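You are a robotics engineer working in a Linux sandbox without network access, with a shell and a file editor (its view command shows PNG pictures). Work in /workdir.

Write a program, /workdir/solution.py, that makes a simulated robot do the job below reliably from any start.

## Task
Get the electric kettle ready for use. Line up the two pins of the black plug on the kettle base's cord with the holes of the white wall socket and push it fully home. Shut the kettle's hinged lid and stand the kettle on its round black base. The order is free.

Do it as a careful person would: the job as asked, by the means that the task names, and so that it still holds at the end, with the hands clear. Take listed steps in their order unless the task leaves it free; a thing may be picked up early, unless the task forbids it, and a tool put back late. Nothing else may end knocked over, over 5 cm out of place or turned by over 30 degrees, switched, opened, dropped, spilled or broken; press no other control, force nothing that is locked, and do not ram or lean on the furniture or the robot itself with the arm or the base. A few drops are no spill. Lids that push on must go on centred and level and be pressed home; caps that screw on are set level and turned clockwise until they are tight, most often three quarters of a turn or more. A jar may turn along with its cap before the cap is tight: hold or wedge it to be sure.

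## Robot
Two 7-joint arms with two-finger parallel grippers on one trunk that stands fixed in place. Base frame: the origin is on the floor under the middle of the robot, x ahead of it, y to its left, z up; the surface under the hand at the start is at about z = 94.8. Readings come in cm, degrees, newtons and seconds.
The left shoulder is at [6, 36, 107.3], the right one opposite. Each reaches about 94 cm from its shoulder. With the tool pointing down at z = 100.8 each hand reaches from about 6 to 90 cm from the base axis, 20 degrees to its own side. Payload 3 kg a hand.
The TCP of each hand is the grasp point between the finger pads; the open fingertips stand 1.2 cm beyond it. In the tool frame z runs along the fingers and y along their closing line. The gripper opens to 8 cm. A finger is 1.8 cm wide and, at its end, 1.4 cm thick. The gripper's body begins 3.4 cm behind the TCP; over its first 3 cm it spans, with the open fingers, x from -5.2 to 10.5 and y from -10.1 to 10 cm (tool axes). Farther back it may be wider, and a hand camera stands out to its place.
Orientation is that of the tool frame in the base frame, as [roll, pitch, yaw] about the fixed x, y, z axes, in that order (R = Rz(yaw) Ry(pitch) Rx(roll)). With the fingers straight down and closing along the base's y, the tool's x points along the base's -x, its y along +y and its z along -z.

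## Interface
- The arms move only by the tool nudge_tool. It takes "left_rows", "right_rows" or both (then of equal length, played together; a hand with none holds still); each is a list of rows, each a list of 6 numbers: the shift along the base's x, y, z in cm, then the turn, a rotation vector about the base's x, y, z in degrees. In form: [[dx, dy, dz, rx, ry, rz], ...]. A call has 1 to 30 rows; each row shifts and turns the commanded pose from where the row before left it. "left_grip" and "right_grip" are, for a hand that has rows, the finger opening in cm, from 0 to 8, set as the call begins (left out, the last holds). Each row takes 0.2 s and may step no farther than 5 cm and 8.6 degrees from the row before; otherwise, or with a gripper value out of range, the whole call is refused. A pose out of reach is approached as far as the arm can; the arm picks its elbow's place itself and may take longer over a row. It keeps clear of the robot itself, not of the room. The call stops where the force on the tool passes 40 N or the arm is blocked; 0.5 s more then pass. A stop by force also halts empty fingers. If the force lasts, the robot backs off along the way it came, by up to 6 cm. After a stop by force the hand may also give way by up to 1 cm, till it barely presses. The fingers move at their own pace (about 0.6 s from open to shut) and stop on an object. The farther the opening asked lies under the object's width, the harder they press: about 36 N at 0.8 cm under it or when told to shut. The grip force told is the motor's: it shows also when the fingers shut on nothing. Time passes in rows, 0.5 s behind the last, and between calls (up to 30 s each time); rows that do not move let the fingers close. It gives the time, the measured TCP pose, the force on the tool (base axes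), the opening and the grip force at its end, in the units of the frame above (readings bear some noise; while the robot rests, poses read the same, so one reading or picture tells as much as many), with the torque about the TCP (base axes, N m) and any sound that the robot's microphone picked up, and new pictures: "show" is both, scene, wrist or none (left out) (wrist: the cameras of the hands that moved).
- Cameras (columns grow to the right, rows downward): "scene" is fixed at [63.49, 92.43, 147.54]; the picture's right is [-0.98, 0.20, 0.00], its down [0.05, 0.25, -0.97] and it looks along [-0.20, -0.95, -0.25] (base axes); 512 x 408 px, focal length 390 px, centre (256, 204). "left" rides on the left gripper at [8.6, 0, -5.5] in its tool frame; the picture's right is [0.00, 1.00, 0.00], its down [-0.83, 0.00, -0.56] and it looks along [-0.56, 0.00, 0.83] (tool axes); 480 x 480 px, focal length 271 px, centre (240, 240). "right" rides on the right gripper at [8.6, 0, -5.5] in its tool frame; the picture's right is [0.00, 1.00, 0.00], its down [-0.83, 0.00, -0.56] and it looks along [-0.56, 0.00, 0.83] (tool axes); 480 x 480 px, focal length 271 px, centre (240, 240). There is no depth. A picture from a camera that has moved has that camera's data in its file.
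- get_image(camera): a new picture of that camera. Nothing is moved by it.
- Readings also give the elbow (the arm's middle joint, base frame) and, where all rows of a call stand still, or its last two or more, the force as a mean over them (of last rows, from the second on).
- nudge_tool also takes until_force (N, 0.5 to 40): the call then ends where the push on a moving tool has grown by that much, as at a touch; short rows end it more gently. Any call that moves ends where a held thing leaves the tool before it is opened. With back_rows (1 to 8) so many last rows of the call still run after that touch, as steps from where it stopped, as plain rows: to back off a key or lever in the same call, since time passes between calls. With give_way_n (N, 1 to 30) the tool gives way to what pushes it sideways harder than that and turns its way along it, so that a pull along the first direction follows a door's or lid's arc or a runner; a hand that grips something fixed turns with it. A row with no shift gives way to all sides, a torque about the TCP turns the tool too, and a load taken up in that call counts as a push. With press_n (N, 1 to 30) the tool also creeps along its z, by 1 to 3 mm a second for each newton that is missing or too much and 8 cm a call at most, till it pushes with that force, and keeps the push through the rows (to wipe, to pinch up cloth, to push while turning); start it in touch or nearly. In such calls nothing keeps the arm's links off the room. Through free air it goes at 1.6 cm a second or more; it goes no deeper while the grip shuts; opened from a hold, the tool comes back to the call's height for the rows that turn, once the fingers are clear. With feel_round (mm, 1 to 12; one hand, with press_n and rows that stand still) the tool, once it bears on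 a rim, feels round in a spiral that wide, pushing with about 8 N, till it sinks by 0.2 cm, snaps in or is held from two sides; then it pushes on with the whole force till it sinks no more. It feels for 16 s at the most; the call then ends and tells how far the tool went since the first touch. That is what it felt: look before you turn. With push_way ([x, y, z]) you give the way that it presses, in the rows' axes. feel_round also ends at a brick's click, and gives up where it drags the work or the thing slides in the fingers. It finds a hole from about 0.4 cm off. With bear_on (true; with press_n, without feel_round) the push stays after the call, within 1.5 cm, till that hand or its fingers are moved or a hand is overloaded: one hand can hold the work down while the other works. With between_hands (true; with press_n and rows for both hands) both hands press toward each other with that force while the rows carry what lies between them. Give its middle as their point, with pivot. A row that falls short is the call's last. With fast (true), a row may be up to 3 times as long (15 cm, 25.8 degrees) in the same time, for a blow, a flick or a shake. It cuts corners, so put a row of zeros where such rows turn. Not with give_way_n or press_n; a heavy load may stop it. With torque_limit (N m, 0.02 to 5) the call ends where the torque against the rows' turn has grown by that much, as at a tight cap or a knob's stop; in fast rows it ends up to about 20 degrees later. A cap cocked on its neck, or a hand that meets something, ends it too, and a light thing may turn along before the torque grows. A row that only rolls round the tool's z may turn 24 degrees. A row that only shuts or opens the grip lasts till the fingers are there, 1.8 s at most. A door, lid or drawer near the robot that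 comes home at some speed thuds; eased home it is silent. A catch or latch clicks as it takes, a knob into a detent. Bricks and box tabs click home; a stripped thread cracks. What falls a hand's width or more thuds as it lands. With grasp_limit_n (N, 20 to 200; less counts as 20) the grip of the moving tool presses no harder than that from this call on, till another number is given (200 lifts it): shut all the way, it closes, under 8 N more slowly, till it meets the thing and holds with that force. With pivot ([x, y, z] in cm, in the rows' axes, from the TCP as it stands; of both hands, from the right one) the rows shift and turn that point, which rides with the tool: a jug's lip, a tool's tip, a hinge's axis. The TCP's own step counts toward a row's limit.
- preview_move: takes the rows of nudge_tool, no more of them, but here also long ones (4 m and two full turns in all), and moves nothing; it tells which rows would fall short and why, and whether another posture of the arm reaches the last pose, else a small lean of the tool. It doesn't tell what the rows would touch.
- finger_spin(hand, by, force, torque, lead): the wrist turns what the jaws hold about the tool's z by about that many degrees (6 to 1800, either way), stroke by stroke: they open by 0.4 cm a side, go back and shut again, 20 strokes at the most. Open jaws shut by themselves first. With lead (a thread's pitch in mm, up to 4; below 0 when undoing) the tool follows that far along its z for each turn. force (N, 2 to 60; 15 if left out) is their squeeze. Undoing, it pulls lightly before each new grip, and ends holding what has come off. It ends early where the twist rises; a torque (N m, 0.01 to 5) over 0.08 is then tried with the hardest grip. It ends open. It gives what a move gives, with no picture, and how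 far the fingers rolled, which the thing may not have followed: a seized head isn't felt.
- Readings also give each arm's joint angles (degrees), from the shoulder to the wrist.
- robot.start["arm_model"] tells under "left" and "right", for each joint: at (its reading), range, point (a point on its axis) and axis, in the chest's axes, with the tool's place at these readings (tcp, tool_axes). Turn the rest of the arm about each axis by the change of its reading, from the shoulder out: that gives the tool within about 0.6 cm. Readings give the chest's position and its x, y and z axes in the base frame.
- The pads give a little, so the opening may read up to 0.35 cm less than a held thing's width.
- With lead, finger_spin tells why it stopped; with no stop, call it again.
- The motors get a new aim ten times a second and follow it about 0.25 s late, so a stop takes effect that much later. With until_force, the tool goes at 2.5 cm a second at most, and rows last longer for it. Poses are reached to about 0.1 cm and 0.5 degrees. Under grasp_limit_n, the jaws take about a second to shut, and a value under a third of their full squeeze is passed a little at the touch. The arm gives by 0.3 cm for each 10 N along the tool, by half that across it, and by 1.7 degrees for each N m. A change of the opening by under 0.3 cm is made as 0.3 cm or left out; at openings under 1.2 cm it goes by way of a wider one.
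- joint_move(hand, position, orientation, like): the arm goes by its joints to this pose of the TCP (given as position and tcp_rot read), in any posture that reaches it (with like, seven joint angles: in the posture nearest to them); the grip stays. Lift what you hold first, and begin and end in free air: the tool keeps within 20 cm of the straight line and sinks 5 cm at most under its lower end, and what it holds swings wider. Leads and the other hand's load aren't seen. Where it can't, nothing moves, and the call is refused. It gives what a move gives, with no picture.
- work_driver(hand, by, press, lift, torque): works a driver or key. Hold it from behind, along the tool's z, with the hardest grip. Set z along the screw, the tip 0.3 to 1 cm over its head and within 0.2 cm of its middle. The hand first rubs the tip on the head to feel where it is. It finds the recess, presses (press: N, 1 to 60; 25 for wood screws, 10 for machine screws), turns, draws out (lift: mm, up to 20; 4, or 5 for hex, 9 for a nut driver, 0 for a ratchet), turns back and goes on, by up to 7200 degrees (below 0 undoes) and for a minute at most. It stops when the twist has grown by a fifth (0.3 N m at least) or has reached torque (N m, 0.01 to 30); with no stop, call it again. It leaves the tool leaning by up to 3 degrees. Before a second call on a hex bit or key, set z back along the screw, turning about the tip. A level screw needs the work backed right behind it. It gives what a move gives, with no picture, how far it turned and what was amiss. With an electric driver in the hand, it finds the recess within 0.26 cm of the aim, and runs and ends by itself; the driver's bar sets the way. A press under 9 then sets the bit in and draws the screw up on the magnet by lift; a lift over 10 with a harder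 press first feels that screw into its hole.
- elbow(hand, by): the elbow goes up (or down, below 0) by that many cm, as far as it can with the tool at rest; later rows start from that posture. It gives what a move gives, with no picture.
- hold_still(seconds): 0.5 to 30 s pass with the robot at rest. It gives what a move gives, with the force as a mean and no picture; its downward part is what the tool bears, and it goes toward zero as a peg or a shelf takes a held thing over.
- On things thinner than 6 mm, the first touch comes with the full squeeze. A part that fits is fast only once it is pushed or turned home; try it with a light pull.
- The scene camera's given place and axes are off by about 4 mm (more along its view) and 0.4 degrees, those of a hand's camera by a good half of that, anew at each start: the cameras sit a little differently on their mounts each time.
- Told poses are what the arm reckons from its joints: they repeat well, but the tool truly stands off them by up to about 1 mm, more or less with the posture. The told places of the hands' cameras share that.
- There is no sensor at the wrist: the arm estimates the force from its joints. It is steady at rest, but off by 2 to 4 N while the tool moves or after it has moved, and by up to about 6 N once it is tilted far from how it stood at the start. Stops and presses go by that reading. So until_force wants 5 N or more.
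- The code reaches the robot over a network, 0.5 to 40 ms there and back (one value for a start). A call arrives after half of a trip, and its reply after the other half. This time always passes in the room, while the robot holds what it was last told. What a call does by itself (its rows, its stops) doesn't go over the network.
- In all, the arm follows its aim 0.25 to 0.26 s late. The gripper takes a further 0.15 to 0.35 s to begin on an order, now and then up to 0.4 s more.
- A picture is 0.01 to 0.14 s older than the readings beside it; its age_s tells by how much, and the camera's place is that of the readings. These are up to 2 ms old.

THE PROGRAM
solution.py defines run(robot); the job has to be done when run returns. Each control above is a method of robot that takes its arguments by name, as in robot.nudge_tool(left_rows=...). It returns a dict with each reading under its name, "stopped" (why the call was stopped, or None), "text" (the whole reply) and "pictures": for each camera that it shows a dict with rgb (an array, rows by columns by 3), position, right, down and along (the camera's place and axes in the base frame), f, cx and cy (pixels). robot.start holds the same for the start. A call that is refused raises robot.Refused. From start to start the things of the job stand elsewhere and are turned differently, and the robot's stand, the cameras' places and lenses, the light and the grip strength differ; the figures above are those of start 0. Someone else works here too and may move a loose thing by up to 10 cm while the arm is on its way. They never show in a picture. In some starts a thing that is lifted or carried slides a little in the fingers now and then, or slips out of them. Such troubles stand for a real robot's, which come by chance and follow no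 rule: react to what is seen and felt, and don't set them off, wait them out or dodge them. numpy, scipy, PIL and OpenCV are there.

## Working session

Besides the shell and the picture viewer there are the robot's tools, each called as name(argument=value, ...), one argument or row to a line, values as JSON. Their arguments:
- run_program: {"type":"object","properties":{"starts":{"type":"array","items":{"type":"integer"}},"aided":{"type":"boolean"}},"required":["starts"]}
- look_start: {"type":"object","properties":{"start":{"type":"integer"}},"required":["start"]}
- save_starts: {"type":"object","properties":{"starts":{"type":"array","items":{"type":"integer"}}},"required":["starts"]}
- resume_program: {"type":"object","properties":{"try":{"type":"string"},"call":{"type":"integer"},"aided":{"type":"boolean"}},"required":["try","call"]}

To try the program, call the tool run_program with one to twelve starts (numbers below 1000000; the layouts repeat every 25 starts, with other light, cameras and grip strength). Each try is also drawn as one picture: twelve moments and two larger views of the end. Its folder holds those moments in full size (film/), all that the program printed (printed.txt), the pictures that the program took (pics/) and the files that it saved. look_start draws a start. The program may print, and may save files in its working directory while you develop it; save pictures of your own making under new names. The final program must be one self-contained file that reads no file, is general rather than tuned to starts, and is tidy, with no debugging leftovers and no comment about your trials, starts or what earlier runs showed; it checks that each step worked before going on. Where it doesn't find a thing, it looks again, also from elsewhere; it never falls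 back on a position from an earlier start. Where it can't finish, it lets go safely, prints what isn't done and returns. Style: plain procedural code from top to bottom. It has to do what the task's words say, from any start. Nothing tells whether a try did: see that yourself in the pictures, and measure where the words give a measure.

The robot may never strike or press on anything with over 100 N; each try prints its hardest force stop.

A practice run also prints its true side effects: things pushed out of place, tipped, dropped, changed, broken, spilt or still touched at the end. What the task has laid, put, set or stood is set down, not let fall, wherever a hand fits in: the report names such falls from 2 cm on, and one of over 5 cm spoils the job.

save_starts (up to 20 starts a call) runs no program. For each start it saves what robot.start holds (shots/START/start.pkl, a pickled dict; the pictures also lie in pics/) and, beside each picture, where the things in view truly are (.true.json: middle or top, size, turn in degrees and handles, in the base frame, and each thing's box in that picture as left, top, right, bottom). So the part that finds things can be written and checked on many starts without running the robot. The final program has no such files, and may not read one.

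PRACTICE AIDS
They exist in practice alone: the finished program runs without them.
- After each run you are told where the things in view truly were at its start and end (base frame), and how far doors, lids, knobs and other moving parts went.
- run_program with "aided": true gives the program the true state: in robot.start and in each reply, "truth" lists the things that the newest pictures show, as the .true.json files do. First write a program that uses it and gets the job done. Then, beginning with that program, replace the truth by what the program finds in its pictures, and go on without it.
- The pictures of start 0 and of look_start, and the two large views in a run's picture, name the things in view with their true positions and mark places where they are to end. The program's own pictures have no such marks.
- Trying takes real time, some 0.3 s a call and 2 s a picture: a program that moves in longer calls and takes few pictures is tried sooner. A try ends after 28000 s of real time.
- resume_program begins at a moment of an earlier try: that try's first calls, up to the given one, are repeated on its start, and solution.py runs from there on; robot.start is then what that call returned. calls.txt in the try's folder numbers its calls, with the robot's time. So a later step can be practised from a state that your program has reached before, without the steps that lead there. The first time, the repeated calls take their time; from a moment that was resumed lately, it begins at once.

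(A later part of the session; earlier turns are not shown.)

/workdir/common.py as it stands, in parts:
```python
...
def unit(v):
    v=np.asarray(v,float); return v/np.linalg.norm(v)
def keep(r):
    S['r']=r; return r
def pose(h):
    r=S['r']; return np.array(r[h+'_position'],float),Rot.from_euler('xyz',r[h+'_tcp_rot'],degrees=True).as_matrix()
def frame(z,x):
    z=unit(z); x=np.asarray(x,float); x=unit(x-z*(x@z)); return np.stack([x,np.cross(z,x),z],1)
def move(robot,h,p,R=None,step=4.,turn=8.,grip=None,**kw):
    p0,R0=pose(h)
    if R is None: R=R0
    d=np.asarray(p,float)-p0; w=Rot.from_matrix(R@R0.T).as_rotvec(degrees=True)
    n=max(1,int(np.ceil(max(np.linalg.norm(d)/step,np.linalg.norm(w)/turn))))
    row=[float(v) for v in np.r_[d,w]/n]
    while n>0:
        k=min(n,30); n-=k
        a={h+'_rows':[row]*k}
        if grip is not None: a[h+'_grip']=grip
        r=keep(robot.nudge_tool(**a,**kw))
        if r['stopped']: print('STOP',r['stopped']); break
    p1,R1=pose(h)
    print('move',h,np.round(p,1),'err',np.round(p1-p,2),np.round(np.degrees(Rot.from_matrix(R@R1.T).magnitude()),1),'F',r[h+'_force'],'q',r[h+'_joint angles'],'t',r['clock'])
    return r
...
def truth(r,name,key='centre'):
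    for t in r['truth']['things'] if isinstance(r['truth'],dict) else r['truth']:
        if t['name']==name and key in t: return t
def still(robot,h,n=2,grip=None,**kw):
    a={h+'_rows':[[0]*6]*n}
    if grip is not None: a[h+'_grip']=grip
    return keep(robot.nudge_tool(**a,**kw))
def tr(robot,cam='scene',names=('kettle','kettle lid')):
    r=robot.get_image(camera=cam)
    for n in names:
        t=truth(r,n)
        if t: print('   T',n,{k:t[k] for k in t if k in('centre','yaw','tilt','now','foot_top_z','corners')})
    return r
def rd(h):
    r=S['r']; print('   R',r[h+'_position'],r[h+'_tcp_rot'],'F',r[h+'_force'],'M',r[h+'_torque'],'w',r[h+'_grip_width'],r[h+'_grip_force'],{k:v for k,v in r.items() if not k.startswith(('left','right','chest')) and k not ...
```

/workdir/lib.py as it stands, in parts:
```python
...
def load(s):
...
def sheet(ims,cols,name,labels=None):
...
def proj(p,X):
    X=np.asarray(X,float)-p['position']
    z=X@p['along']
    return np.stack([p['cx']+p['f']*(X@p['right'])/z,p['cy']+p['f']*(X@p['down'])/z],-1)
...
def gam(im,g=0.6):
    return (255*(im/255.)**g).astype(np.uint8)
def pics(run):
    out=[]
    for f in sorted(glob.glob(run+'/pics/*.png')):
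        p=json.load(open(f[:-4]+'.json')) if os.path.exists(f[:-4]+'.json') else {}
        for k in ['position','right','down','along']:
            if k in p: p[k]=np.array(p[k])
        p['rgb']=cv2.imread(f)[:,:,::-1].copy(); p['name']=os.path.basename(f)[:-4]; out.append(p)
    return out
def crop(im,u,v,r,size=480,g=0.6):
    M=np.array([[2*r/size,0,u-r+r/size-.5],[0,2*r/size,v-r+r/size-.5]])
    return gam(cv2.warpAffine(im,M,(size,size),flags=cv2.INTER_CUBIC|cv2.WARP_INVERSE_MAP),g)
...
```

run_program(
  starts=[4],
  aided=true,
)

```text
start 4: the program ran to its end; ended at 78 s after 61 calls; force stops 0; side effects: none; picture: runs/004_start4/film.png
truly, at the start (base frame, cm): kettle plug middle [70.0, -6.6, 96.9], turned -18.0 degrees; wall socket middle [95.2, -21.5, 103.6], turned -90.0 degrees; kettle lid middle [28.4, 4.8, 120.4], turned to 81.8 degrees (shut 0.0, open 82.0); kettle middle [28.1, 7.0, 104.6], turned -83.0 degrees; kettle base top [84.4, -4.6, 96.5], turned 178.0 degrees
truly, at the end (base frame, cm): kettle plug middle [70.0, -6.6, 96.9], turned -18.0 degrees; wall socket middle [95.2, -21.5, 103.6], turned -90.0 degrees; kettle lid middle [27.8, 18.8, 114.7], turned to -0.0 degrees (shut 0.0, open 82.0); kettle middle [28.0, 16.0, 104.6], turned -84.0 degrees; kettle base top [84.4, -4.6, 96.5], turned 178.0 degrees; kettle switch middle [18.6, 12.6, 97.0], turned to 0.0 degrees (shut 0.0, open 14.0); breaded croquette middle [56.5, -3.0, 96.2]; breaded croquette middle [57.4, 2.4, 96.2]; steel pan middle [56.5, 5.0, 96.8], turned -90.0 degrees; breaded croquette middle [56.6, 7.7, 96.2]; breaded croquette middle [55.7, 13.0, 96.2]; dish cloth middle [58.2, -27.2, 94.9], its own corners [[47.8, -16.3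, 95.1], [47.2, -37.0, 94.9], [68.1, -37.7, 94.9], [68.6, -17.0, 94.9]], 100% lying open; noodle bowl middle [56.5, 50.0, 98.7], turned -90.0 degrees; kettle base cord middle [71.9, -13.5, 96.4]
truly, parts that move: kettle lid turns from 0 (shut) to 82 (open) degrees: 81.8 at the start, -0 to 81.8 on the way, -0 at the end; kettle switch turns from 0 (shut) to 14 (open) degrees: 0 at the start, 0 to 0 on the way, 0 at the end
], 'yaw': -83.0, 'tilt': 14, 'foot_top_z': [94.7, 118.9]}
   T kettle lid {'centre': [27.8, 10.0, 115.9], 'now': -0.0}
move right [ 29.1  -1.6 112. ] err [-0.06 -0.08  0.17] 0.8 F [0.9, -3.6, -2.0] q [52.8, -39.2, -4.2, 157.8, 51.1, 39.5, -82.5] t 55.6
   R [29.08, -1.67, 112.17] [179.8, 45.8, -83.3] F [0.9, -3.6, -2.0] M [0.29, 0.13, -0.22] w 2.37 39.0 {'stopped': None, 'clock': 55.6}
move right [ 29.7  -5.8 116.2] err [ 0.08  0.02 -0.13] 1.1 F [0.1, 0.9, -0.2] q [46.5, -46.5, -5.6, 156.4, 41.6, 50.1, -76.9] t 58.7
   T kettle {'centre': [28.1, 6.7, 104.6], 'yaw': -83.0, 'tilt': 0, 'foot_top_z': [94.8, 114.4]}
   T kettle lid {'centre': [27.9, 9.5, 114.7], 'now': -0.0}
move right [ 29.9  -8.3 110.9] err [-0.1   0.05  0.03] 0.6 F [0.8, -1.8, -2.1] q [60.7, -52.2, -31.2, 169.8, 72.7, 41.1, -117.5] t 60.1
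move right [ 29.2  -2.6 109.3] err [ 0.02 -0.02  0.08] 0.3 F [-0.5, 0.1, 0.1] q [72.0, -41.3, -30.6, 164.4, 89.4, 37.0, -128.7] t 61.4
   R [29.26, -2.6, 109.37] [179.4, 75.1, -83.4] F [0.2, -0.8, -0.2] M [0.04, 0.19, -0.45] w 5.99 0.0 {'stopped': None, 'clock': 62.6}
   R [29.26, -2.6, 109.37] [179.4, 75.1, -83.4] F [0.2, -0.6, 0.0] M [0.02, 0.2, -0.44] w 0.0 30.7 {'stopped': None, 'clock': 64.7}
move right [ 29.2  -2.6 113.3] err [ 0.06 -0.03 -0.04] 0.3 F [1.0, -0.7, -2.1] q [70.5, -45.7, -27.2, 163.1, 83.6, 35.6, -119.1] t 66.8
   R [29.3, -2.61, 113.24] [179.4, 75.1, -83.4] F [0.9, -0.6, -2.1] M [0.19, 0.13, -0.5] w 0.0 29.9 {'stopped': None, 'clock': 68.4}
   T kettle {'centre': [28.0, 16.0, 104.6], 'yaw': -84.0, 'tilt': 0, 'foot_top_z': [94.8, 114.4]}
   T kettle lid {'centre': [27.8, 18.8, 114.7], 'now': -0.0}
   R [29.3, -2.61, 113.24] [179.4, 75.1, -83.4] F [0.9, -0.7, -2.0] M [0.19, 0.14, -0.5] w 0.0 30.6 {'stopped': None, 'clock': 73.0}
   T kettle {'centre': [28.0, 16.0, 104.6], 'yaw': -84.0, 'tilt': 0, 'foot_top_z': [94.8, 114.4]}
   T kettle lid {'centre': [27.8, 18.8, 114.7], 'now': -0.0}
move right [ 29.2  -2.6 109.3] err [-0.01 -0.03  0.06] 0.3 F [0.6, 0.4, -3.3] q [71.9, -41.5, -30.2, 164.4, 89.1, 36.7, -128.2] t 75.2
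   R [29.23, -2.61, 109.36] [179.8, 74.7, -83.1] F [0.6, 0.4, -3.3] M [0.26, 0.13, -0.35] w 0.0 30.2 {'stopped': None, 'clock': 75.2}
move right [ 29.9  -8.3 110.9] err [-0.06 -0.03 -0.06] 0.7 F [0.3, -0.4, -1.9] q [61.2, -52.6, -32.0, 170.0, 72.6, 40.7, -117.6] t 78.0
   T kettle {'centre': [28.0, 16.0, 104.6], 'yaw': -84.0, 'tilt': 0, 'foot_top_z': [94.8, 114.4]}
   T kettle lid {'centre': [27.8, 18.8, 114.7], 'now': -0.0}
```

```bash
cd /workdir; cat runs/*start4/printed.txt | sed 's/ q \[.*//' | cut -c1-210
```

```text
move left [ 35  45 135] err [ 0.02 -0.12 -0.01] 0.2 F [0.2, -0.1, 0.6]
move right [ 29.2  -1.8 134.8] err [0.06 0.02 0.  ] 0.1 F [-1.5, -1.5, 0.4]
move right [ 28.9   0.2 124.8] err [-0.03  0.02  0.06] 0.2 F [-0.7, 0.3, 0.6]
move right [ 28.6   3.2 125.3] err [-0.01  0.06  0.01] 0.3 F [-0.6, -1.4, 0.4]
   T kettle {'centre': [28.1, 7.0, 104.6], 'yaw': -83.0, 'tilt': 0, 'foot_top_z': [94.8, 114.4]}
   T kettle lid {'centre': [28.4, 4.8, 120.4], 'now': 81.8}
move right [ 28.3   5.2 125.3] err [-0.03 -0.08  0.02] 0.5 F [-0.8, -0.9, 2.4]
   R [28.3, 5.08, 125.32] [-179.6, 0.1, -83.2] F [-0.8, -0.9, 2.4] M [0.04, -0.2, 0.06] w 0.0 28.6 {'stopped': None, 'clock': 8.9}
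   T kettle {'centre': [28.1, 7.0, 104.6], 'yaw': -84.0, 'tilt': 0, 'foot_top_z': [94.8, 114.4]}
   T kettle lid {'centre': [28.3, 5.5, 120.3], 'now': 75.5}
move right [ 28.1   7.1 124.8] err [ 0.11 -0.07  0.03] 0.4 F [-1.1, -2.2, 0.3]
   R [28.19, 7.08, 124.83] [-180.0, 0.3, -82.8] F [-1.1, -2.2, 0.3] M [0.31, -0.19, -0.07] w 0.0 28.9 {'stopped': None, 'clock': 10.5, 'heard': 'click'}
   T kettle {'centre': [28.1, 7.0, 104.6], 'yaw': -84.0, 'tilt': 0, 'foot_top_z': [94.8, 114.4]}
   T kettle lid {'centre': [27.8, 9.8, 114.7], 'now': -0.0}
move right [ 27.8   9.1 123.8] err [-0.04  0.03 -0.06] 0.5 F [-0.7, 1.0, 0.0]
   R [27.8, 9.16, 123.74] [179.5, 0.1, -83.2] F [-0.7, 1.0, 0.0] M [-0.08, -0.26, 0.13] w 0.0 29.0 {'stopped': None, 'clock': 12.1}
   T kettle {'centre': [28.1, 7.0, 104.6], 'yaw': -84.0, 'tilt': 0, 'foot_top_z': [94.8, 114.4]}
   T kettle lid {'centre': [27.8, 9.8, 114.7], 'now': -0.0}
move right [ 27.6  11.1 122.3] err [ 0.03  0.09 -0.02] 0.2 F [0.1, -0.4, 2.2]
   R [27.62, 11.21, 122.28] [-179.9, -0.1, -82.8] F [0.1, -0.4, 2.2] M [0.01, -0.16, -0.14] w 0.0 28.5 {'stopped': None, 'clock': 13.7}
   T kettle {'centre': [28.1, 7.0, 104.6], 'yaw': -84.0, 'tilt': 0, 'foot_top_z': [94.8, 114.4]}
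   T kettle lid {'centre': [27.8, 9.8, 114.7], 'now': -0.0}
move right [ 27.4  13.1 120.3] err [-0.01 -0.01  0.07] 0.2 F [-1.4, -1.0, 0.3]
   R [27.34, 13.09, 120.37] [-179.9, 0.0, -82.8] F [-1.4, -1.0, 0.3] M [0.2, -0.21, 0.01] w 0.0 28.5 {'stopped': None, 'clock': 15.4}
   T kettle {'centre': [28.1, 7.0, 104.6], 'yaw': -84.0, 'tilt': 0, 'foot_top_z': [94.8, 114.4]}
   T kettle lid {'centre': [27.8, 9.8, 114.7], 'now': -0.0}
STOP stopped in row 6 (right hand): the force on the tool changed by as much as was asked; the commanded pose now lies on the row's line, as far along as the tool got
move right [ 27.3  13.6 115.8] err [ 0.02 -0.34  2.81] 0.3 F [-0.4, 0.5, 0.7]
   R [27.31, 13.26, 118.61] [180.0, -0.1, -83.3] F [-0.4, 0.5, 0.7] M [-0.03, -0.06, -0.05] w 0.0 28.2 {'stopped': "stopped in row 6 (right hand): the force on the tool changed by as much as was asked; the comm
   T kettle {'centre': [28.1, 7.0, 104.6], 'yaw': -84.0, 'tilt': 0, 'foot_top_z': [94.8, 114.4]}
   T kettle lid {'centre': [27.8, 9.8, 114.7], 'now': -0.0}
move right [ 27.3  13.6 124.8] err [ 0.   -0.06  0.01] 0.2 F [-1.1, -0.1, -0.8]
   T kettle {'centre': [28.1, 7.0, 104.6], 'yaw': -84.0, 'tilt': 0, 'foot_top_z': [94.8, 114.4]}
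   T kettle lid {'centre': [27.8, 9.8, 114.7], 'now': -0.0}
move right [ 28.8   1.2 118.8] err [ 0.06  0.03 -0.1 ] 0.2 F [-1.3, -1.3, 0.5]
move right [ 28.8   1.2 112.8] err [-0.    0.01  0.03] 0.2 F [-0.5, -0.8, 0.7]
   R [28.82, 1.2, 112.85] [-179.9, 0.0, -83.2] F [-0.5, -0.7, 0.7] M [0.08, -0.01, -0.04] w 5.96 0.0 {'stopped': None, 'clock': 22.2}
   R [28.82, 1.18, 112.85] [-179.9, -0.1, -83.2] F [0.0, -0.1, 1.4] M [-0.03, 0.01, -0.09] w 2.37 39.6 {'stopped': None, 'clock': 24.3}
move right [ 28.8   1.2 116.8] err [-0.03 -0.   -0.03] 0.5 F [0.2, -1.2, -6.6]
   R [28.77, 1.18, 116.77] [179.6, 0.1, -82.6] F [-0.1, -1.3, -6.5] M [-0.21, -0.12, -0.01] w 2.41 38.4 {'stopped': None, 'clock': 28.1}
   T kettle {'centre': [28.3, 4.6, 107.1], 'yaw': -83.0, 'tilt': 16, 'foot_top_z': [94.7, 119.5]}
   T kettle lid {'centre': [27.7, 9.9, 116.0], 'now': -0.0}
   R [28.77, 1.19, 116.77] [179.6, 0.1, -82.6] F [0.3, -1.2, -6.4] M [-0.2, -0.1, -0.01] w 2.41 39.4 {'stopped': None, 'clock': 32.8}
   T kettle {'centre': [28.3, 4.6, 107.1], 'yaw': -83.0, 'tilt': 16, 'foot_top_z': [94.7, 119.5]}
   T kettle lid {'centre': [27.7, 9.9, 116.0], 'now': -0.0}
move right [ 28.8   1.2 112.8] err [ 0.06 -0.07  0.17] 0.4 F [-1.4, -2.9, 0.1]
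   R [28.87, 1.12, 112.97] [-179.9, 0.4, -83.0] F [-1.4, -2.9, 0.1] M [0.43, -0.33, -0.08] w 2.37 39.0 {'stopped': None, 'clock': 34.9}
move right [ 28.8   1.2 118.8] err [ 0.04  0.09 -0.14] 0.8 F [-1.4, 1.2, 0.0]
   T kettle {'centre': [28.1, 6.9, 104.6], 'yaw': -83.0, 'tilt': 0, 'foot_top_z': [94.8, 114.4]}
   T kettle lid {'centre': [27.8, 9.6, 114.7], 'now': -0.0}
move right [ 29.7  -5.8 116.2] err [-0.04  0.03 -0.05] 0.2 F [-0.2, -1.9, -1.3]
move right [ 29.1  -1.6 112. ] err [-0.01 -0.    0.  ] 0.4 F [1.4, -2.5, -0.3]
   R [29.16, -1.63, 112.0] [180.0, 44.9, -82.7] F [0.5, -1.6, 0.1] M [0.17, 0.21, -0.48] w 5.99 0.1 {'stopped': None, 'clock': 42.7}
   R [29.16, -1.63, 112.0] [180.0, 44.9, -82.7] F [1.2, -1.6, -0.2] M [0.17, 0.28, -0.44] w 2.37 39.1 {'stopped': None, 'clock': 45.0}
move right [ 29.1  -1.6 116. ] err [ 0.04 -0.01 -0.05] 0.1 F [-1.0, -1.3, -6.1]
   R [29.16, -1.6, 115.94] [179.9, 45.1, -83.1] F [-1.0, -1.2, -5.9] M [-0.15, -0.1, -0.52] w 2.37 38.5 {'stopped': None, 'clock': 48.9}
   T kettle {'centre': [28.4, 4.9, 106.8], 'yaw': -83.0, 'tilt': 14, 'foot_top_z': [94.7, 118.9]}
   T kettle lid {'centre': [27.8, 10.0, 115.9], 'now': -0.0}
   R [29.16, -1.6, 115.94] [179.9, 45.1, -83.1] F [-0.7, -1.3, -5.7] M [-0.18, -0.08, -0.49] w 2.37 38.8 {'stopped': None, 'clock': 53.5}
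   T kettle {'centre': [28.4, 4.9, 106.8], 'yaw': -83.0, 'tilt': 14, 'foot_top_z': [94.7, 118.9]}
   T kettle lid {'centre': [27.8, 10.0, 115.9], 'now': -0.0}
move right [ 29.1  -1.6 112. ] err [-0.06 -0.08  0.17] 0.8 F [0.9, -3.6, -2.0]
   R [29.08, -1.67, 112.17] [179.8, 45.8, -83.3] F [0.9, -3.6, -2.0] M [0.29, 0.13, -0.22] w 2.37 39.0 {'stopped': None, 'clock': 55.6}
move right [ 29.7  -5.8 116.2] err [ 0.08  0.02 -0.13] 1.1 F [0.1, 0.9, -0.2]
   T kettle {'centre': [28.1, 6.7, 104.6], 'yaw': -83.0, 'tilt': 0, 'foot_top_z': [94.8, 114.4]}
   T kettle lid {'centre': [27.9, 9.5, 114.7], 'now': -0.0}
move right [ 29.9  -8.3 110.9] err [-0.1   0.05  0.03] 0.6 F [0.8, -1.8, -2.1]
move right [ 29.2  -2.6 109.3] err [ 0.02 -0.02  0.08] 0.3 F [-0.5, 0.1, 0.1]
   R [29.26, -2.6, 109.37] [179.4, 75.1, -83.4] F [0.2, -0.8, -0.2] M [0.04, 0.19, -0.45] w 5.99 0.0 {'stopped': None, 'clock': 62.6}
   R [29.26, -2.6, 109.37] [179.4, 75.1, -83.4] F [0.2, -0.6, 0.0] M [0.02, 0.2, -0.44] w 0.0 30.7 {'stopped': None, 'clock': 64.7}
move right [ 29.2  -2.6 113.3] err [ 0.06 -0.03 -0.04] 0.3 F [1.0, -0.7, -2.1]
   R [29.3, -2.61, 113.24] [179.4, 75.1, -83.4] F [0.9, -0.6, -2.1] M [0.19, 0.13, -0.5] w 0.0 29.9 {'stopped': None, 'clock': 68.4}
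   T kettle {'centre': [28.0, 16.0, 104.6], 'yaw': -84.0, 'tilt': 0, 'foot_top_z': [94.8, 114.4]}
   T kettle lid {'centre': [27.8, 18.8, 114.7], 'now': -0.0}
   R [29.3, -2.61, 113.24] [179.4, 75.1, -83.4] F [0.9, -0.7, -2.0] M [0.19, 0.14, -0.5] w 0.0 30.6 {'stopped': None, 'clock': 73.0}
   T kettle {'centre': [28.0, 16.0, 104.6], 'yaw': -84.0, 'tilt': 0, 'foot_top_z': [94.8, 114.4]}
   T kettle lid {'centre': [27.8, 18.8, 114.7], 'now': -0.0}
move right [ 29.2  -2.6 109.3] err [-0.01 -0.03  0.06] 0.3 F [0.6, 0.4, -3.3]
   R [29.23, -2.61, 109.36] [179.8, 74.7, -83.1] F [0.6, 0.4, -3.3] M [0.26, 0.13, -0.35] w 0.0 30.2 {'stopped': None, 'clock': 75.2}
move right [ 29.9  -8.3 110.9] err [-0.06 -0.03 -0.06] 0.7 F [0.3, -0.4, -1.9]
   T kettle {'centre': [28.0, 16.0, 104.6], 'yaw': -84.0, 'tilt': 0, 'foot_top_z': [94.8, 114.4]}
   T kettle lid {'centre': [27.8, 18.8, 114.7], 'now': -0.0}
```

```bash
cd /workdir; sed -n 15,24p runs/004_start4/calls.txt; sed -i "s/,'q',r\[h+'_joint angles'\],'t',r\['clock'\])/,np.round(r[h+'_joint angles']).astype(int)) if S.get('v') else 0/; s/names=('kettle','kettle lid')/names=('kettle',)/" common.py; cat common.py > solution.py; cat >> solution.py <<'E'
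def run(robot):
    keep(robot.start); h='right'; Z=np.array([0,0,1.])
    for tilt,r,z,lim in [(0,8.3,18,150),(90,10.6,17.7,200),(90,10.6,16,200),(70,10.6,16.3,200)]:
        k=truth(tr(robot),'kettle'); y=np.radians(k['yaw']); a=np.array([np.cos(y),np.sin(y),0]); o=np.array(k['centre'])-3.15*a; o[2]=94.8
        print('==',tilt,r,z)
        t=np.radians(tilt); R=frame(-Z*np.cos(t)-a*np.sin(t),a-Z)
        p=o+r*a+z*Z
        move(robot,h,p-6*R[:,2]+3*Z,R,grip=6)
        move(robot,h,p-2*R[:,2],R)
        if tilt:
            move(robot,h,p+.5*R[:,2],R,step=.3)
        else: move(robot,h,p,R,step=1)
        p=pose(h)[0]
        still(robot,h,3); rd(h); tr(robot)
        still(robot,h,8,grip=0,grasp_limit_n=lim); rd(h)
        move(robot,h,p+(11 if tilt==0 else 7)*Z,R,step=.5); still(robot,h,5); rd(h); tr(robot); robot.get_image(camera=h)
        still(robot,h,15); tr(robot)
        move(robot,h,p,R,step=.5); rd(h)
        still(robot,h,4,grip=6)
        move(robot,h,p-6*R[:,2],R)
E
```

```text
15 15.5 s get_image
16 17.2 s nudge_tool
17 17.3 s get_image
18 18.2 s nudge_tool
19 18.3 s get_image
20 19.6 s nudge_tool
21 21.1 s nudge_tool
22 22.2 s nudge_tool
23 24.3 s nudge_tool
24 26.6 s nudge_tool
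```

resume_program(
  try="004_start4",
  call=18,
  aided=true,
)

```text
start 4: the program ran to its end; ended at 117 s after 64 calls; force stops 1, the hardest at 55 N; side effects: none; picture: runs/005_start4/film.png
truly, at the start (base frame, cm): kettle plug middle [70.0, -6.6, 96.9], turned -18.0 degrees; wall socket middle [95.2, -21.5, 103.6], turned -90.0 degrees; kettle lid middle [28.4, 4.8, 120.4], turned to 81.8 degrees (shut 0.0, open 82.0); kettle middle [28.1, 7.0, 104.6], turned -83.0 degrees; kettle base top [84.4, -4.6, 96.5], turned 178.0 degrees
truly, at the end (base frame, cm): kettle plug middle [70.0, -6.6, 96.9], turned -18.0 degrees; wall socket middle [95.2, -21.5, 103.6], turned -90.0 degrees; kettle lid middle [28.2, 6.8, 114.7], turned to -0.0 degrees (shut 0.0, open 82.0); kettle middle [28.5, 4.0, 104.6], turned -83.0 degrees; kettle base top [84.4, -4.6, 96.5], turned 178.0 degrees; kettle switch middle [19.2, 0.5, 97.0], turned to 0.0 degrees (shut 0.0, open 14.0); breaded croquette middle [56.5, -3.0, 96.2]; breaded croquette middle [57.4, 2.4, 96.2]; steel pan middle [56.5, 5.0, 96.8], turned -90.0 degrees; breaded croquette middle [56.6, 7.7, 96.2]; breaded croquette middle [55.7, 13.0, 96.2]; dish cloth middle [58.2, -27.2, 94.9], its own corners [[47.8, -16.3, 95.1], [47.2, -37.0, 94.9], [68.1, -37.7, 94.9], [68.6, -17.0, 94.9]], 100% lying open; noodle bowl middle [56.5, 50.0, 98.7], turned -90.0 degrees
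truly, parts that move: kettle lid turns from 0 (shut) to 82 (open) degrees: 81.8 at the start, -0 to 81.8 on the way, -0 at the end; kettle switch turns from 0 (shut) to 14 (open) degrees: 0 at the start, 0 to 0 on the way, 0 at the end
4.6], 'yaw': -84.0, 'tilt': 0, 'foot_top_z': [94.8, 114.4]}
== 90 10.6 16
   R [28.99, -0.09, 110.82] [29.7, 89.7, 125.9] F [-0.8, -1.0, -3.8] M [0.32, 0.01, -0.42] w 5.99 0.0 {'stopped': None, 'clock': 75.6}
   T kettle {'centre': [28.2, 6.8, 104.6], 'yaw': -84.0, 'tilt': 0, 'foot_top_z': [94.8, 114.4]}
   R [28.99, -0.09, 110.6] [177.9, 88.8, -86.2] F [0.1, -0.1, -5.1] M [-0.37, 0.0, -0.47] w 0.04 38.8 {'stopped': None, 'clock': 78.8}
   R [28.91, -0.05, 117.92] [-7.1, 88.7, 88.8] F [0.8, -1.3, -11.9] M [-0.48, 0.08, -0.33] w 0.04 39.5 {'stopped': None, 'clock': 83.9}
   T kettle {'centre': [28.2, 6.9, 112.6], 'yaw': -84.0, 'tilt': 3, 'foot_top_z': [102.3, 122.9]}
   T kettle {'centre': [28.2, 6.9, 112.6], 'yaw': -84.0, 'tilt': 3, 'foot_top_z': [102.3, 122.9]}
   R [29.14, -0.04, 110.97] [119.8, 89.7, -143.9] F [-1.7, -1.5, -9.6] M [-0.9, 0.08, -0.66] w 0.04 39.0 {'stopped': None, 'clock': 91.8}
   T kettle {'centre': [28.4, 6.7, 104.6], 'yaw': -83.0, 'tilt': 0, 'foot_top_z': [94.8, 114.4]}
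== 70 10.6 16.3
   R [29.31, -0.25, 111.0] [179.5, 70.1, -83.5] F [0.1, -2.5, -2.3] M [0.47, 0.07, -0.4] w 5.96 0.1 {'stopped': None, 'clock': 101.4}
   T kettle {'centre': [28.4, 6.7, 104.6], 'yaw': -83.0, 'tilt': 0, 'foot_top_z': [94.8, 114.4]}
   R [29.32, -0.25, 111.0] [179.3, 70.1, -83.7] F [0.3, -2.9, -2.1] M [0.47, 0.11, -0.42] w 2.18 39.0 {'stopped': None, 'clock': 104.3}
STOP stopped in row 10 (right hand): the held thing left the tool; the commanded pose is now the measured one
   R [29.35, -0.21, 115.54] [179.5, 69.8, -83.4] F [0.9, 0.6, -1.4] M [0.23, -0.04, -0.29] w 0.0 27.8 {'stopped': None, 'clock': 108.2}
   T kettle {'centre': [28.6, 4.0, 104.6], 'yaw': -83.0, 'tilt': 0, 'foot_top_z': [94.8, 114.4]}
   T kettle {'centre': [28.6, 4.0, 104.6], 'yaw': -83.0, 'tilt': 0, 'foot_top_z': [94.8, 114.4]}
STOP stopped in row 7 (right hand): the force on the tool passed its limit at 55 N (the readings are from after the stop); the commanded pose is now the measured one
   R [29.46, -0.19, 114.95] [-179.1, 71.6, -81.9] F [0.0, -1.6, 3.5] M [-0.03, 0.08, -0.62] w 0.0 27.7 {'stopped': 'stopped in row 7 (right hand): the force on the tool passed its limit at 55 N (the readings are from after the stop); the commanded pose is now the measured one', 'clock': 113.6, 'stops so far': '1, the hardest at 55 N', 'stopped in row 7 (right hand)': 'the force on the tool passed its limit at 55 N (the readings are from after the stop); the commanded pose is now the measured one'}
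```

```bash
cd /workdir; cat $(ls -d runs/* | tail -1)/printed.txt | cut -c1-170
```

```text
   T kettle {'centre': [28.1, 7.0, 104.6], 'yaw': -84.0, 'tilt': 0, 'foot_top_z': [94.8, 114.4]}
== 0 8.3 18
   R [28.72, 1.9, 112.82] [180.0, -0.1, -83.9] F [-0.8, 0.3, 0.7] M [0.07, -0.06, 0.0] w 5.96 0.1 {'stopped': None, 'clock': 22.8}
   T kettle {'centre': [28.1, 7.0, 104.6], 'yaw': -84.0, 'tilt': 0, 'foot_top_z': [94.8, 114.4]}
   R [28.7, 1.89, 112.82] [179.9, -0.1, -83.8] F [-0.8, -0.9, 0.9] M [0.09, 0.03, 0.07] w 2.37 38.8 {'stopped': None, 'clock': 25.6}
   R [28.68, 1.84, 123.78] [-179.7, 0.1, -83.9] F [-0.9, -1.0, -8.2] M [-0.11, -0.08, 0.02] w 2.37 39.2 {'stopped': None, 'clock': 32.0}
   T kettle {'centre': [28.4, 4.7, 114.4], 'yaw': -84.0, 'tilt': 15, 'foot_top_z': [102.1, 126.6]}
   T kettle {'centre': [28.4, 4.7, 114.4], 'yaw': -84.0, 'tilt': 15, 'foot_top_z': [102.1, 126.6]}
   R [28.7, 1.92, 113.01] [180.0, 1.0, -84.0] F [-0.4, -1.1, -0.4] M [0.34, -0.08, -0.1] w 2.37 39.0 {'stopped': None, 'clock': 40.6}
   T kettle {'centre': [28.2, 6.9, 104.6], 'yaw': -84.0, 'tilt': 0, 'foot_top_z': [94.8, 114.4]}
== 90 10.6 17.7
   R [28.96, -0.04, 112.42] [-139.1, 89.8, -43.1] F [-0.2, -1.3, -2.2] M [0.18, 0.17, -0.54] w 5.96 0.0 {'stopped': None, 'clock': 51.5}
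   T kettle {'centre': [28.2, 6.9, 104.6], 'yaw': -84.0, 'tilt': 0, 'foot_top_z': [94.8, 114.4]}
   R [28.96, -0.04, 112.41] [-135.6, 89.8, -39.8] F [-1.8, -1.5, -1.2] M [0.03, 0.14, -0.61] w 2.41 39.5 {'stopped': None, 'clock': 54.5}
   R [28.96, 0.02, 119.43] [139.3, 90.0, -125.0] F [-1.2, -2.7, -11.6] M [-0.35, 0.06, -0.64] w 2.41 39.1 {'stopped': None, 'clock': 59.5}
   T kettle {'centre': [28.4, 5.8, 110.7], 'yaw': -84.0, 'tilt': 8, 'foot_top_z': [99.5, 121.9]}
   T kettle {'centre': [28.4, 5.8, 110.7], 'yaw': -84.0, 'tilt': 8, 'foot_top_z': [99.5, 121.9]}
   R [28.98, -0.09, 112.53] [5.3, 88.6, 101.3] F [0.5, -1.7, -3.0] M [0.38, 0.14, -0.51] w 2.41 38.9 {'stopped': None, 'clock': 66.8}
   T kettle {'centre': [28.2, 6.8, 104.6], 'yaw': -84.0, 'tilt': 0, 'foot_top_z': [94.8, 114.4]}
== 90 10.6 16
   R [28.99, -0.09, 110.82] [29.7, 89.7, 125.9] F [-0.8, -1.0, -3.8] M [0.32, 0.01, -0.42] w 5.99 0.0 {'stopped': None, 'clock': 75.6}
   T kettle {'centre': [28.2, 6.8, 104.6], 'yaw': -84.0, 'tilt': 0, 'foot_top_z': [94.8, 114.4]}
   R [28.99, -0.09, 110.6] [177.9, 88.8, -86.2] F [0.1, -0.1, -5.1] M [-0.37, 0.0, -0.47] w 0.04 38.8 {'stopped': None, 'clock': 78.8}
   R [28.91, -0.05, 117.92] [-7.1, 88.7, 88.8] F [0.8, -1.3, -11.9] M [-0.48, 0.08, -0.33] w 0.04 39.5 {'stopped': None, 'clock': 83.9}
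   T kettle {'centre': [28.2, 6.9, 112.6], 'yaw': -84.0, 'tilt': 3, 'foot_top_z': [102.3, 122.9]}
   T kettle {'centre': [28.2, 6.9, 112.6], 'yaw': -84.0, 'tilt': 3, 'foot_top_z': [102.3, 122.9]}
   R [29.14, -0.04, 110.97] [119.8, 89.7, -143.9] F [-1.7, -1.5, -9.6] M [-0.9, 0.08, -0.66] w 0.04 39.0 {'stopped': None, 'clock': 91.8}
   T kettle {'centre': [28.4, 6.7, 104.6], 'yaw': -83.0, 'tilt': 0, 'foot_top_z': [94.8, 114.4]}
== 70 10.6 16.3
   R [29.31, -0.25, 111.0] [179.5, 70.1, -83.5] F [0.1, -2.5, -2.3] M [0.47, 0.07, -0.4] w 5.96 0.1 {'stopped': None, 'clock': 101.4}
   T kettle {'centre': [28.4, 6.7, 104.6], 'yaw': -83.0, 'tilt': 0, 'foot_top_z': [94.8, 114.4]}
   R [29.32, -0.25, 111.0] [179.3, 70.1, -83.7] F [0.3, -2.9, -2.1] M [0.47, 0.11, -0.42] w 2.18 39.0 {'stopped': None, 'clock': 104.3}
STOP stopped in row 10 (right hand): the held thing left the tool; the commanded pose is now the measured one
   R [29.35, -0.21, 115.54] [179.5, 69.8, -83.4] F [0.9, 0.6, -1.4] M [0.23, -0.04, -0.29] w 0.0 27.8 {'stopped': None, 'clock': 108.2}
   T kettle {'centre': [28.6, 4.0, 104.6], 'yaw': -83.0, 'tilt': 0, 'foot_top_z': [94.8, 114.4]}
   T kettle {'centre': [28.6, 4.0, 104.6], 'yaw': -83.0, 'tilt': 0, 'foot_top_z': [94.8, 114.4]}
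STOP stopped in row 7 (right hand): the force on the tool passed its limit at 55 N (the readings are from after the stop); the commanded pose is now the measured one
   R [29.46, -0.19, 114.95] [-179.1, 71.6, -81.9] F [0.0, -1.6, 3.5] M [-0.03, 0.08, -0.62] w 0.0 27.7 {'stopped': 'stopped in row 7 (right hand): the force on the tool p
```

```bash
cd /workdir; ls runs/005_start4/pics | grep png | tr '\n' ' '; python3 -c "
from lib import *
P=pics('runs/005_start4')
ims=[];L=[]
for i,p in enumerate(P):
    if 'right' in p['name'] and i>3 and len(ims)<6:
        q=P[i-1]; u,v=proj(q,[28.9,0,116]); ims+= [crop(q['rgb'],u,v,110,400,.8),cv2.resize(gam(p['rgb'],.7),(400,400))]; L+=[q['name'],p['name']]
sheet(ims[::2]+ims[1::2],3,'v/a.png',L[::2]+L[1::2])"
```

```text
023_scene.png 028_scene.png 033_scene.png 034_right.png 036_scene.png 041_scene.png 047_scene.png 052_scene.png 053_right.png 055_scene.png 060_scene.png 066_scene.png 071_scene.png 072_right.png 074_scene.png 079_scene.png 085_scene.png 090_scene.png 091_right.png 093_scene.png 
```

View /workdir/v/a.png

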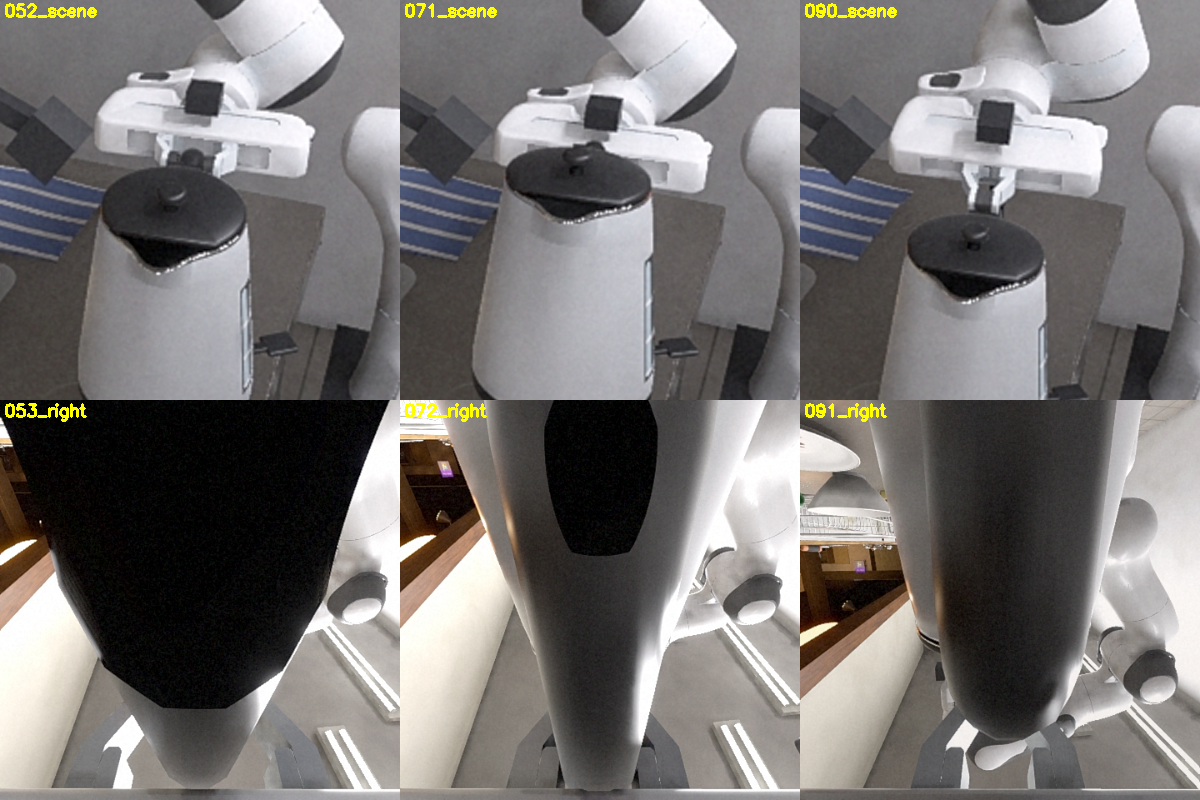

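```bash
cd /workdir; cat > kin.py <<'E'
# ---------------------------------------------------------------- arm model
X, Y, Z = np.eye(3)
ARMS = {}


def spin(axis, degrees):
    """Rotation matrices about one axis, for one angle or many."""
    return Rot.from_rotvec(np.multiply.outer(degrees, axis), degrees=True).as_matrix()


def apply(R, v):
    return (R @ np.asarray(v)[..., None])[..., 0]


def build_arm(start, hand):
    """Joint axes in the base frame, and balls (link, centre, radius) that cover the arm."""
    model = start["arm_model"][hand]
    chest = np.array(start["chest position"])
    point = np.array(model["point"]) + chest
    axis = np.array([unit(a) for a in model["axis"]])
    tcp = np.array(model["tcp"]) + chest
    tool = Rot.from_euler("xyz", start[hand + "_tcp_rot"], degrees=True).as_matrix()
    wrist = point[4]
    fore = axis[4] * np.sign(axis[4] @ (wrist - point[3]))
    balls = [(3, point[0] + k * (point[2] - point[0]), 6.5) for k in (0.4, 0.65, 0.9)]
    balls += [(3, point[3] + k * axis[3], 6.0) for k in (-6, 0, 6)]
    balls += [(4, wrist - k * fore, 6.0) for k in (34, 28, 22)]
    balls += [(5, wrist - k * fore + s * axis[5], r) for k, s, r in
              ((17, 5, 4.5), (12, 8.5, 3.5), (6, 9, 3.5), (0, 8, 5.0), (0, 3.5, 5.2), (0, -1, 5.2))]
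    balls += [(6, tcp - k * tool[:, 2], 5.0) for k in (24, 19, 14)]
    balls += [(7, tcp + tool @ [0, k, -6.7], 3.4) for k in (-7.2, -3.6, 0, 3.6, 7.2)]
    balls += [(7, tcp + tool @ [9, 0, -6.5], 2.6), (7, tcp + tool @ [-3.8, 0, -6.5], 2.0)]
    link, centre, radius = (np.array(v) for v in zip(*balls))
    return dict(point=point, axis=axis, at=np.array(model["at"]), range=np.array(model["range"]),
                tcp=tcp, tool=tool, link=link, centre=centre, radius=radius)


def forward(arm, q):
    """TCP, tool axes and ball centres for each row of joint angles."""
    q = np.atleast_2d(q)
    R, t = np.tile(np.eye(3), (len(q), 1, 1)), np.zeros((len(q), 3))
    balls = np.zeros((len(q), len(arm["link"]), 3))
    for j in range(7):
        E = spin(arm["axis"][j], q[:, j] - arm["at"][j])
        t = t + apply(R, arm["point"][j] - E @ arm["point"][j])
        R = R @ E
        own = arm["link"] == j + 1
        balls[:, own] = apply(R[:, None], arm["centre"][own]) + t[:, None]
    return R @ arm["tcp"] + t, R @ arm["tool"], balls


def angle_about(axis, a, b):
    """The turn about axis, in degrees, that takes a toward b."""
    return np.degrees(np.arctan2(np.cross(a, b) @ axis, np.sum(a * b, -1) - (a @ axis) * (b @ axis)))


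def two_turns(first, second, a, b, branch):
    """Angles about two crossed axes with spin(first) spin(second) a = b, and where they exist."""
    rest = np.sum(a * a, -1) - (b @ first) ** 2 - (a @ second) ** 2
    between = (np.outer(b @ first, first) + np.outer(a @ second, second)
               + np.outer(branch * np.sqrt(np.abs(rest)), np.cross(first, second)))
    return angle_about(first, between, b), angle_about(second, a, between), rest >= 0


def postures(arm, p, R):
    """All joint angles within range that give this tool pose, the last joint in fine steps."""
    point, axis, at = arm["point"], arm["axis"], arm["at"]
    low, high = arm["range"].T
    d7 = np.arange(low[6], high[6], 1.5) - at[6]
    G = R @ arm["tool"].T @ spin(axis[6], -d7)
    flange = p + R @ arm["tool"].T @ (point[6] - arm["tcp"])
    to_shoulder = apply(G.transpose(0, 2, 1), point[0] - flange) + point[6] - point[4]
    upper, fore = point[0] - point[3], point[4] - point[3]
    cos = (upper @ upper + fore @ fore - np.sum(to_shoulder ** 2, 1)) / (2 * norm(upper) * norm(fore))
    bent = angle_about(axis[3], upper, fore)
    d4 = np.sign(bent) * np.degrees(np.arccos(np.clip(cos, -1, 1))) - bent
    seen = spin(axis[3], -d4) @ upper - fore
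    found = []
    for wrist_branch in (1, -1):
        d5, d6, real = two_turns(axis[4], axis[5], to_shoulder, seen, wrist_branch)
        A = G @ spin(axis[5], -d6) @ spin(axis[4], -d5) @ spin(axis[3], -d4)
        for shoulder_branch in (1, -1):
            d1, d2, _ = two_turns(axis[0], axis[1], np.tile(axis[2], (len(A), 1)), A @ axis[2], shoulder_branch)
            d3 = angle_about(axis[2], axis[1], spin(axis[1], -d2) @ spin(axis[0], -d1) @ A @ axis[1])
            q = (np.stack([d1, d2, d3, d4, d5, d6, d7], 1) + at - low) % 360 + low
            found.append(q[real & (np.abs(cos) < 1) & np.all((q > low + 3) & (q < high - 3), 1)])
    return np.concatenate(found)
E
cat > t1.py <<'E'
from lib import *
from numpy.linalg import norm
exec(open('common.py').read()); exec(open('kin.py').read())
np.set_printoptions(precision=1,suppress=True,linewidth=160)
d,T=load(16); arm=build_arm(d,'right')
p,R,b=forward(arm,[24.0, 42.4, -11.4, 77.2, -31.0, 14.0, 46.2]); print(p)
t=time.time();Q=postures(arm,p[0],R[0]); print(len(Q),time.time()-t,np.abs(forward(arm,Q)[0]-p).max(),np.abs(forward(arm,Q)[1]-R).max())
for W in [(94.1,-21.5),(99.1,-26.5),(94.1,-11.5),(94.1,-31.5)]:
  for al in [0,10,20,30]:
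    R=spin(Y,al)@frame(X,Z); Q=postures(arm,np.array([W[0]-1.5,W[1],103.6]),R)
    Q=Q[Q[:,1]>0]
    if not len(Q): print(W,al,'none'); continue
    b=forward(arm,Q)[2]; m=arm['link']<7; m&=arm['link']!=6
    h=(b[:,m,2]-arm['radius'][m]).min(1)-94.8
    i=np.argmax(h); ok=h>4; j=np.argmax(np.where(ok,Q[:,3],0))
    print(W,al,len(Q),'best',round(h[i],1),Q[i],'mostbent',round(h[j],1),Q[j])
E
python3 t1.py
```

```text
[[ 88.1 -11.5 105.5]]
110 0.003022909164428711 0.00872925816777581 1.042568809062061e-15
(94.1, -21.5) 0 88 best 12.4 [  30.3   53.2  -30.9   66.3 -154.6   22.9    1. ] mostbent 8.5 [   3.1   48.4   10.1   69.9 -160.6   30.6  -24.5]
(94.1, -21.5) 10 201 best 13.6 [  21.1   53.   -20.9   58.1 -146.4    8.7  -15.5] mostbent 4.2 [ -20.4   58.8   46.4   68.1 -151.1   26.7  -63.5]
(94.1, -21.5) 20 140 best 9.0 [ 27.4  60.4 -45.6  56.2 -85.8 -11.8 -57.5] mostbent 4.2 [ -18.7   58.    42.8   65.8 -125.5   21.3  -84.5]
(94.1, -21.5) 30 79 best 6.7 [  37.5   58.8  -37.5   68.8   59.2    3.9 -204.5] mostbent 4.6 [  24.4   51.2  -22.1   75.5   -0.8   -3.  -159.5]
(99.1, -26.5) 0 58 best 10.9 [  10.9   65.1  -12.8   39.1 -156.8   13.6  -11. ] mostbent 9.3 [   4.7   63.8    1.3   41.3 -160.5   16.   -20. ]
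(99.1, -26.5) 10 120 best 3.3 [ 14.9  77.7 -55.5  30.8 -59.3 -11.  -68. ] mostbent -2.8 [ -24.8   92.3   89.4   47.1 -160.4   23.5 -108.5]
(99.1, -26.5) 20 80 best 2.8 [  21.7   69.8  -25.7   47.4   51.2   -3.1 -204.5] mostbent -1.5 [ -25.5   95.9   97.8   51.1 -146.    33.2 -129.5]
(99.1, -26.5) 30 57 best 6.5 [  28.8   71.3  -45.8   48.3   63.    14.5 -200. ] mostbent 5.2 [  12.2   61.2  -12.1   54.8   -0.7    5.1 -167. ]
(94.1, -11.5) 0 99 best 10.9 [  40.    64.3  -46.3   54.  -126.3   14.6  -11. ] mostbent 4.3 [   0.4   56.6   27.4   62.8 -153.5   35.5  -45.5]
(94.1, -11.5) 10 147 best 9.7 [ 37.7  67.3 -54.1  49.1 -95.9  -1.2 -35. ] mostbent 4.2 [  -2.3   58.1   31.2   59.4 -137.5   27.5  -63.5]
(94.1, -11.5) 20 100 best 4.7 [ 22.4  56.7 -18.2  56.3 -80.1   5.9 -81.5] mostbent 4.2 [  -0.4   57.8   26.6   57.4 -111.2   21.9  -84.5]
(94.1, -11.5) 30 67 best 6.3 [  46.5   68.9  -52.    60.7   51.5   11.  -180.5] mostbent 4.1 [  35.2   58.5  -32.1   65.4    0.6    4.6 -149. ]
(94.1, -31.5) 0 none
(94.1, -31.5) 10 49 best 8.2 [ -20.7   52.8   33.6   66.8 -160.9   16.8  -44. ] mostbent 4.2 [ -32.4   61.4   53.3   69.2 -159.5   21.   -63.5]
(94.1, -31.5) 20 246 best 13.3 [   4.5   54.3  -10.6   50.8 -137.3   -6.7  -35. ] mostbent 5.2 [ 47.   77.9 -74.   69.3 132.8  20.8 115. ]
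(94.1, -31.5) 30 75 best 6.7 [  13.1   48.4   -8.8   77.    33.9   -5.2 -204.5] mostbent 5.7 [   8.3   47.2   -7.5   79.8   -0.7   -6.7 -173. ]
```

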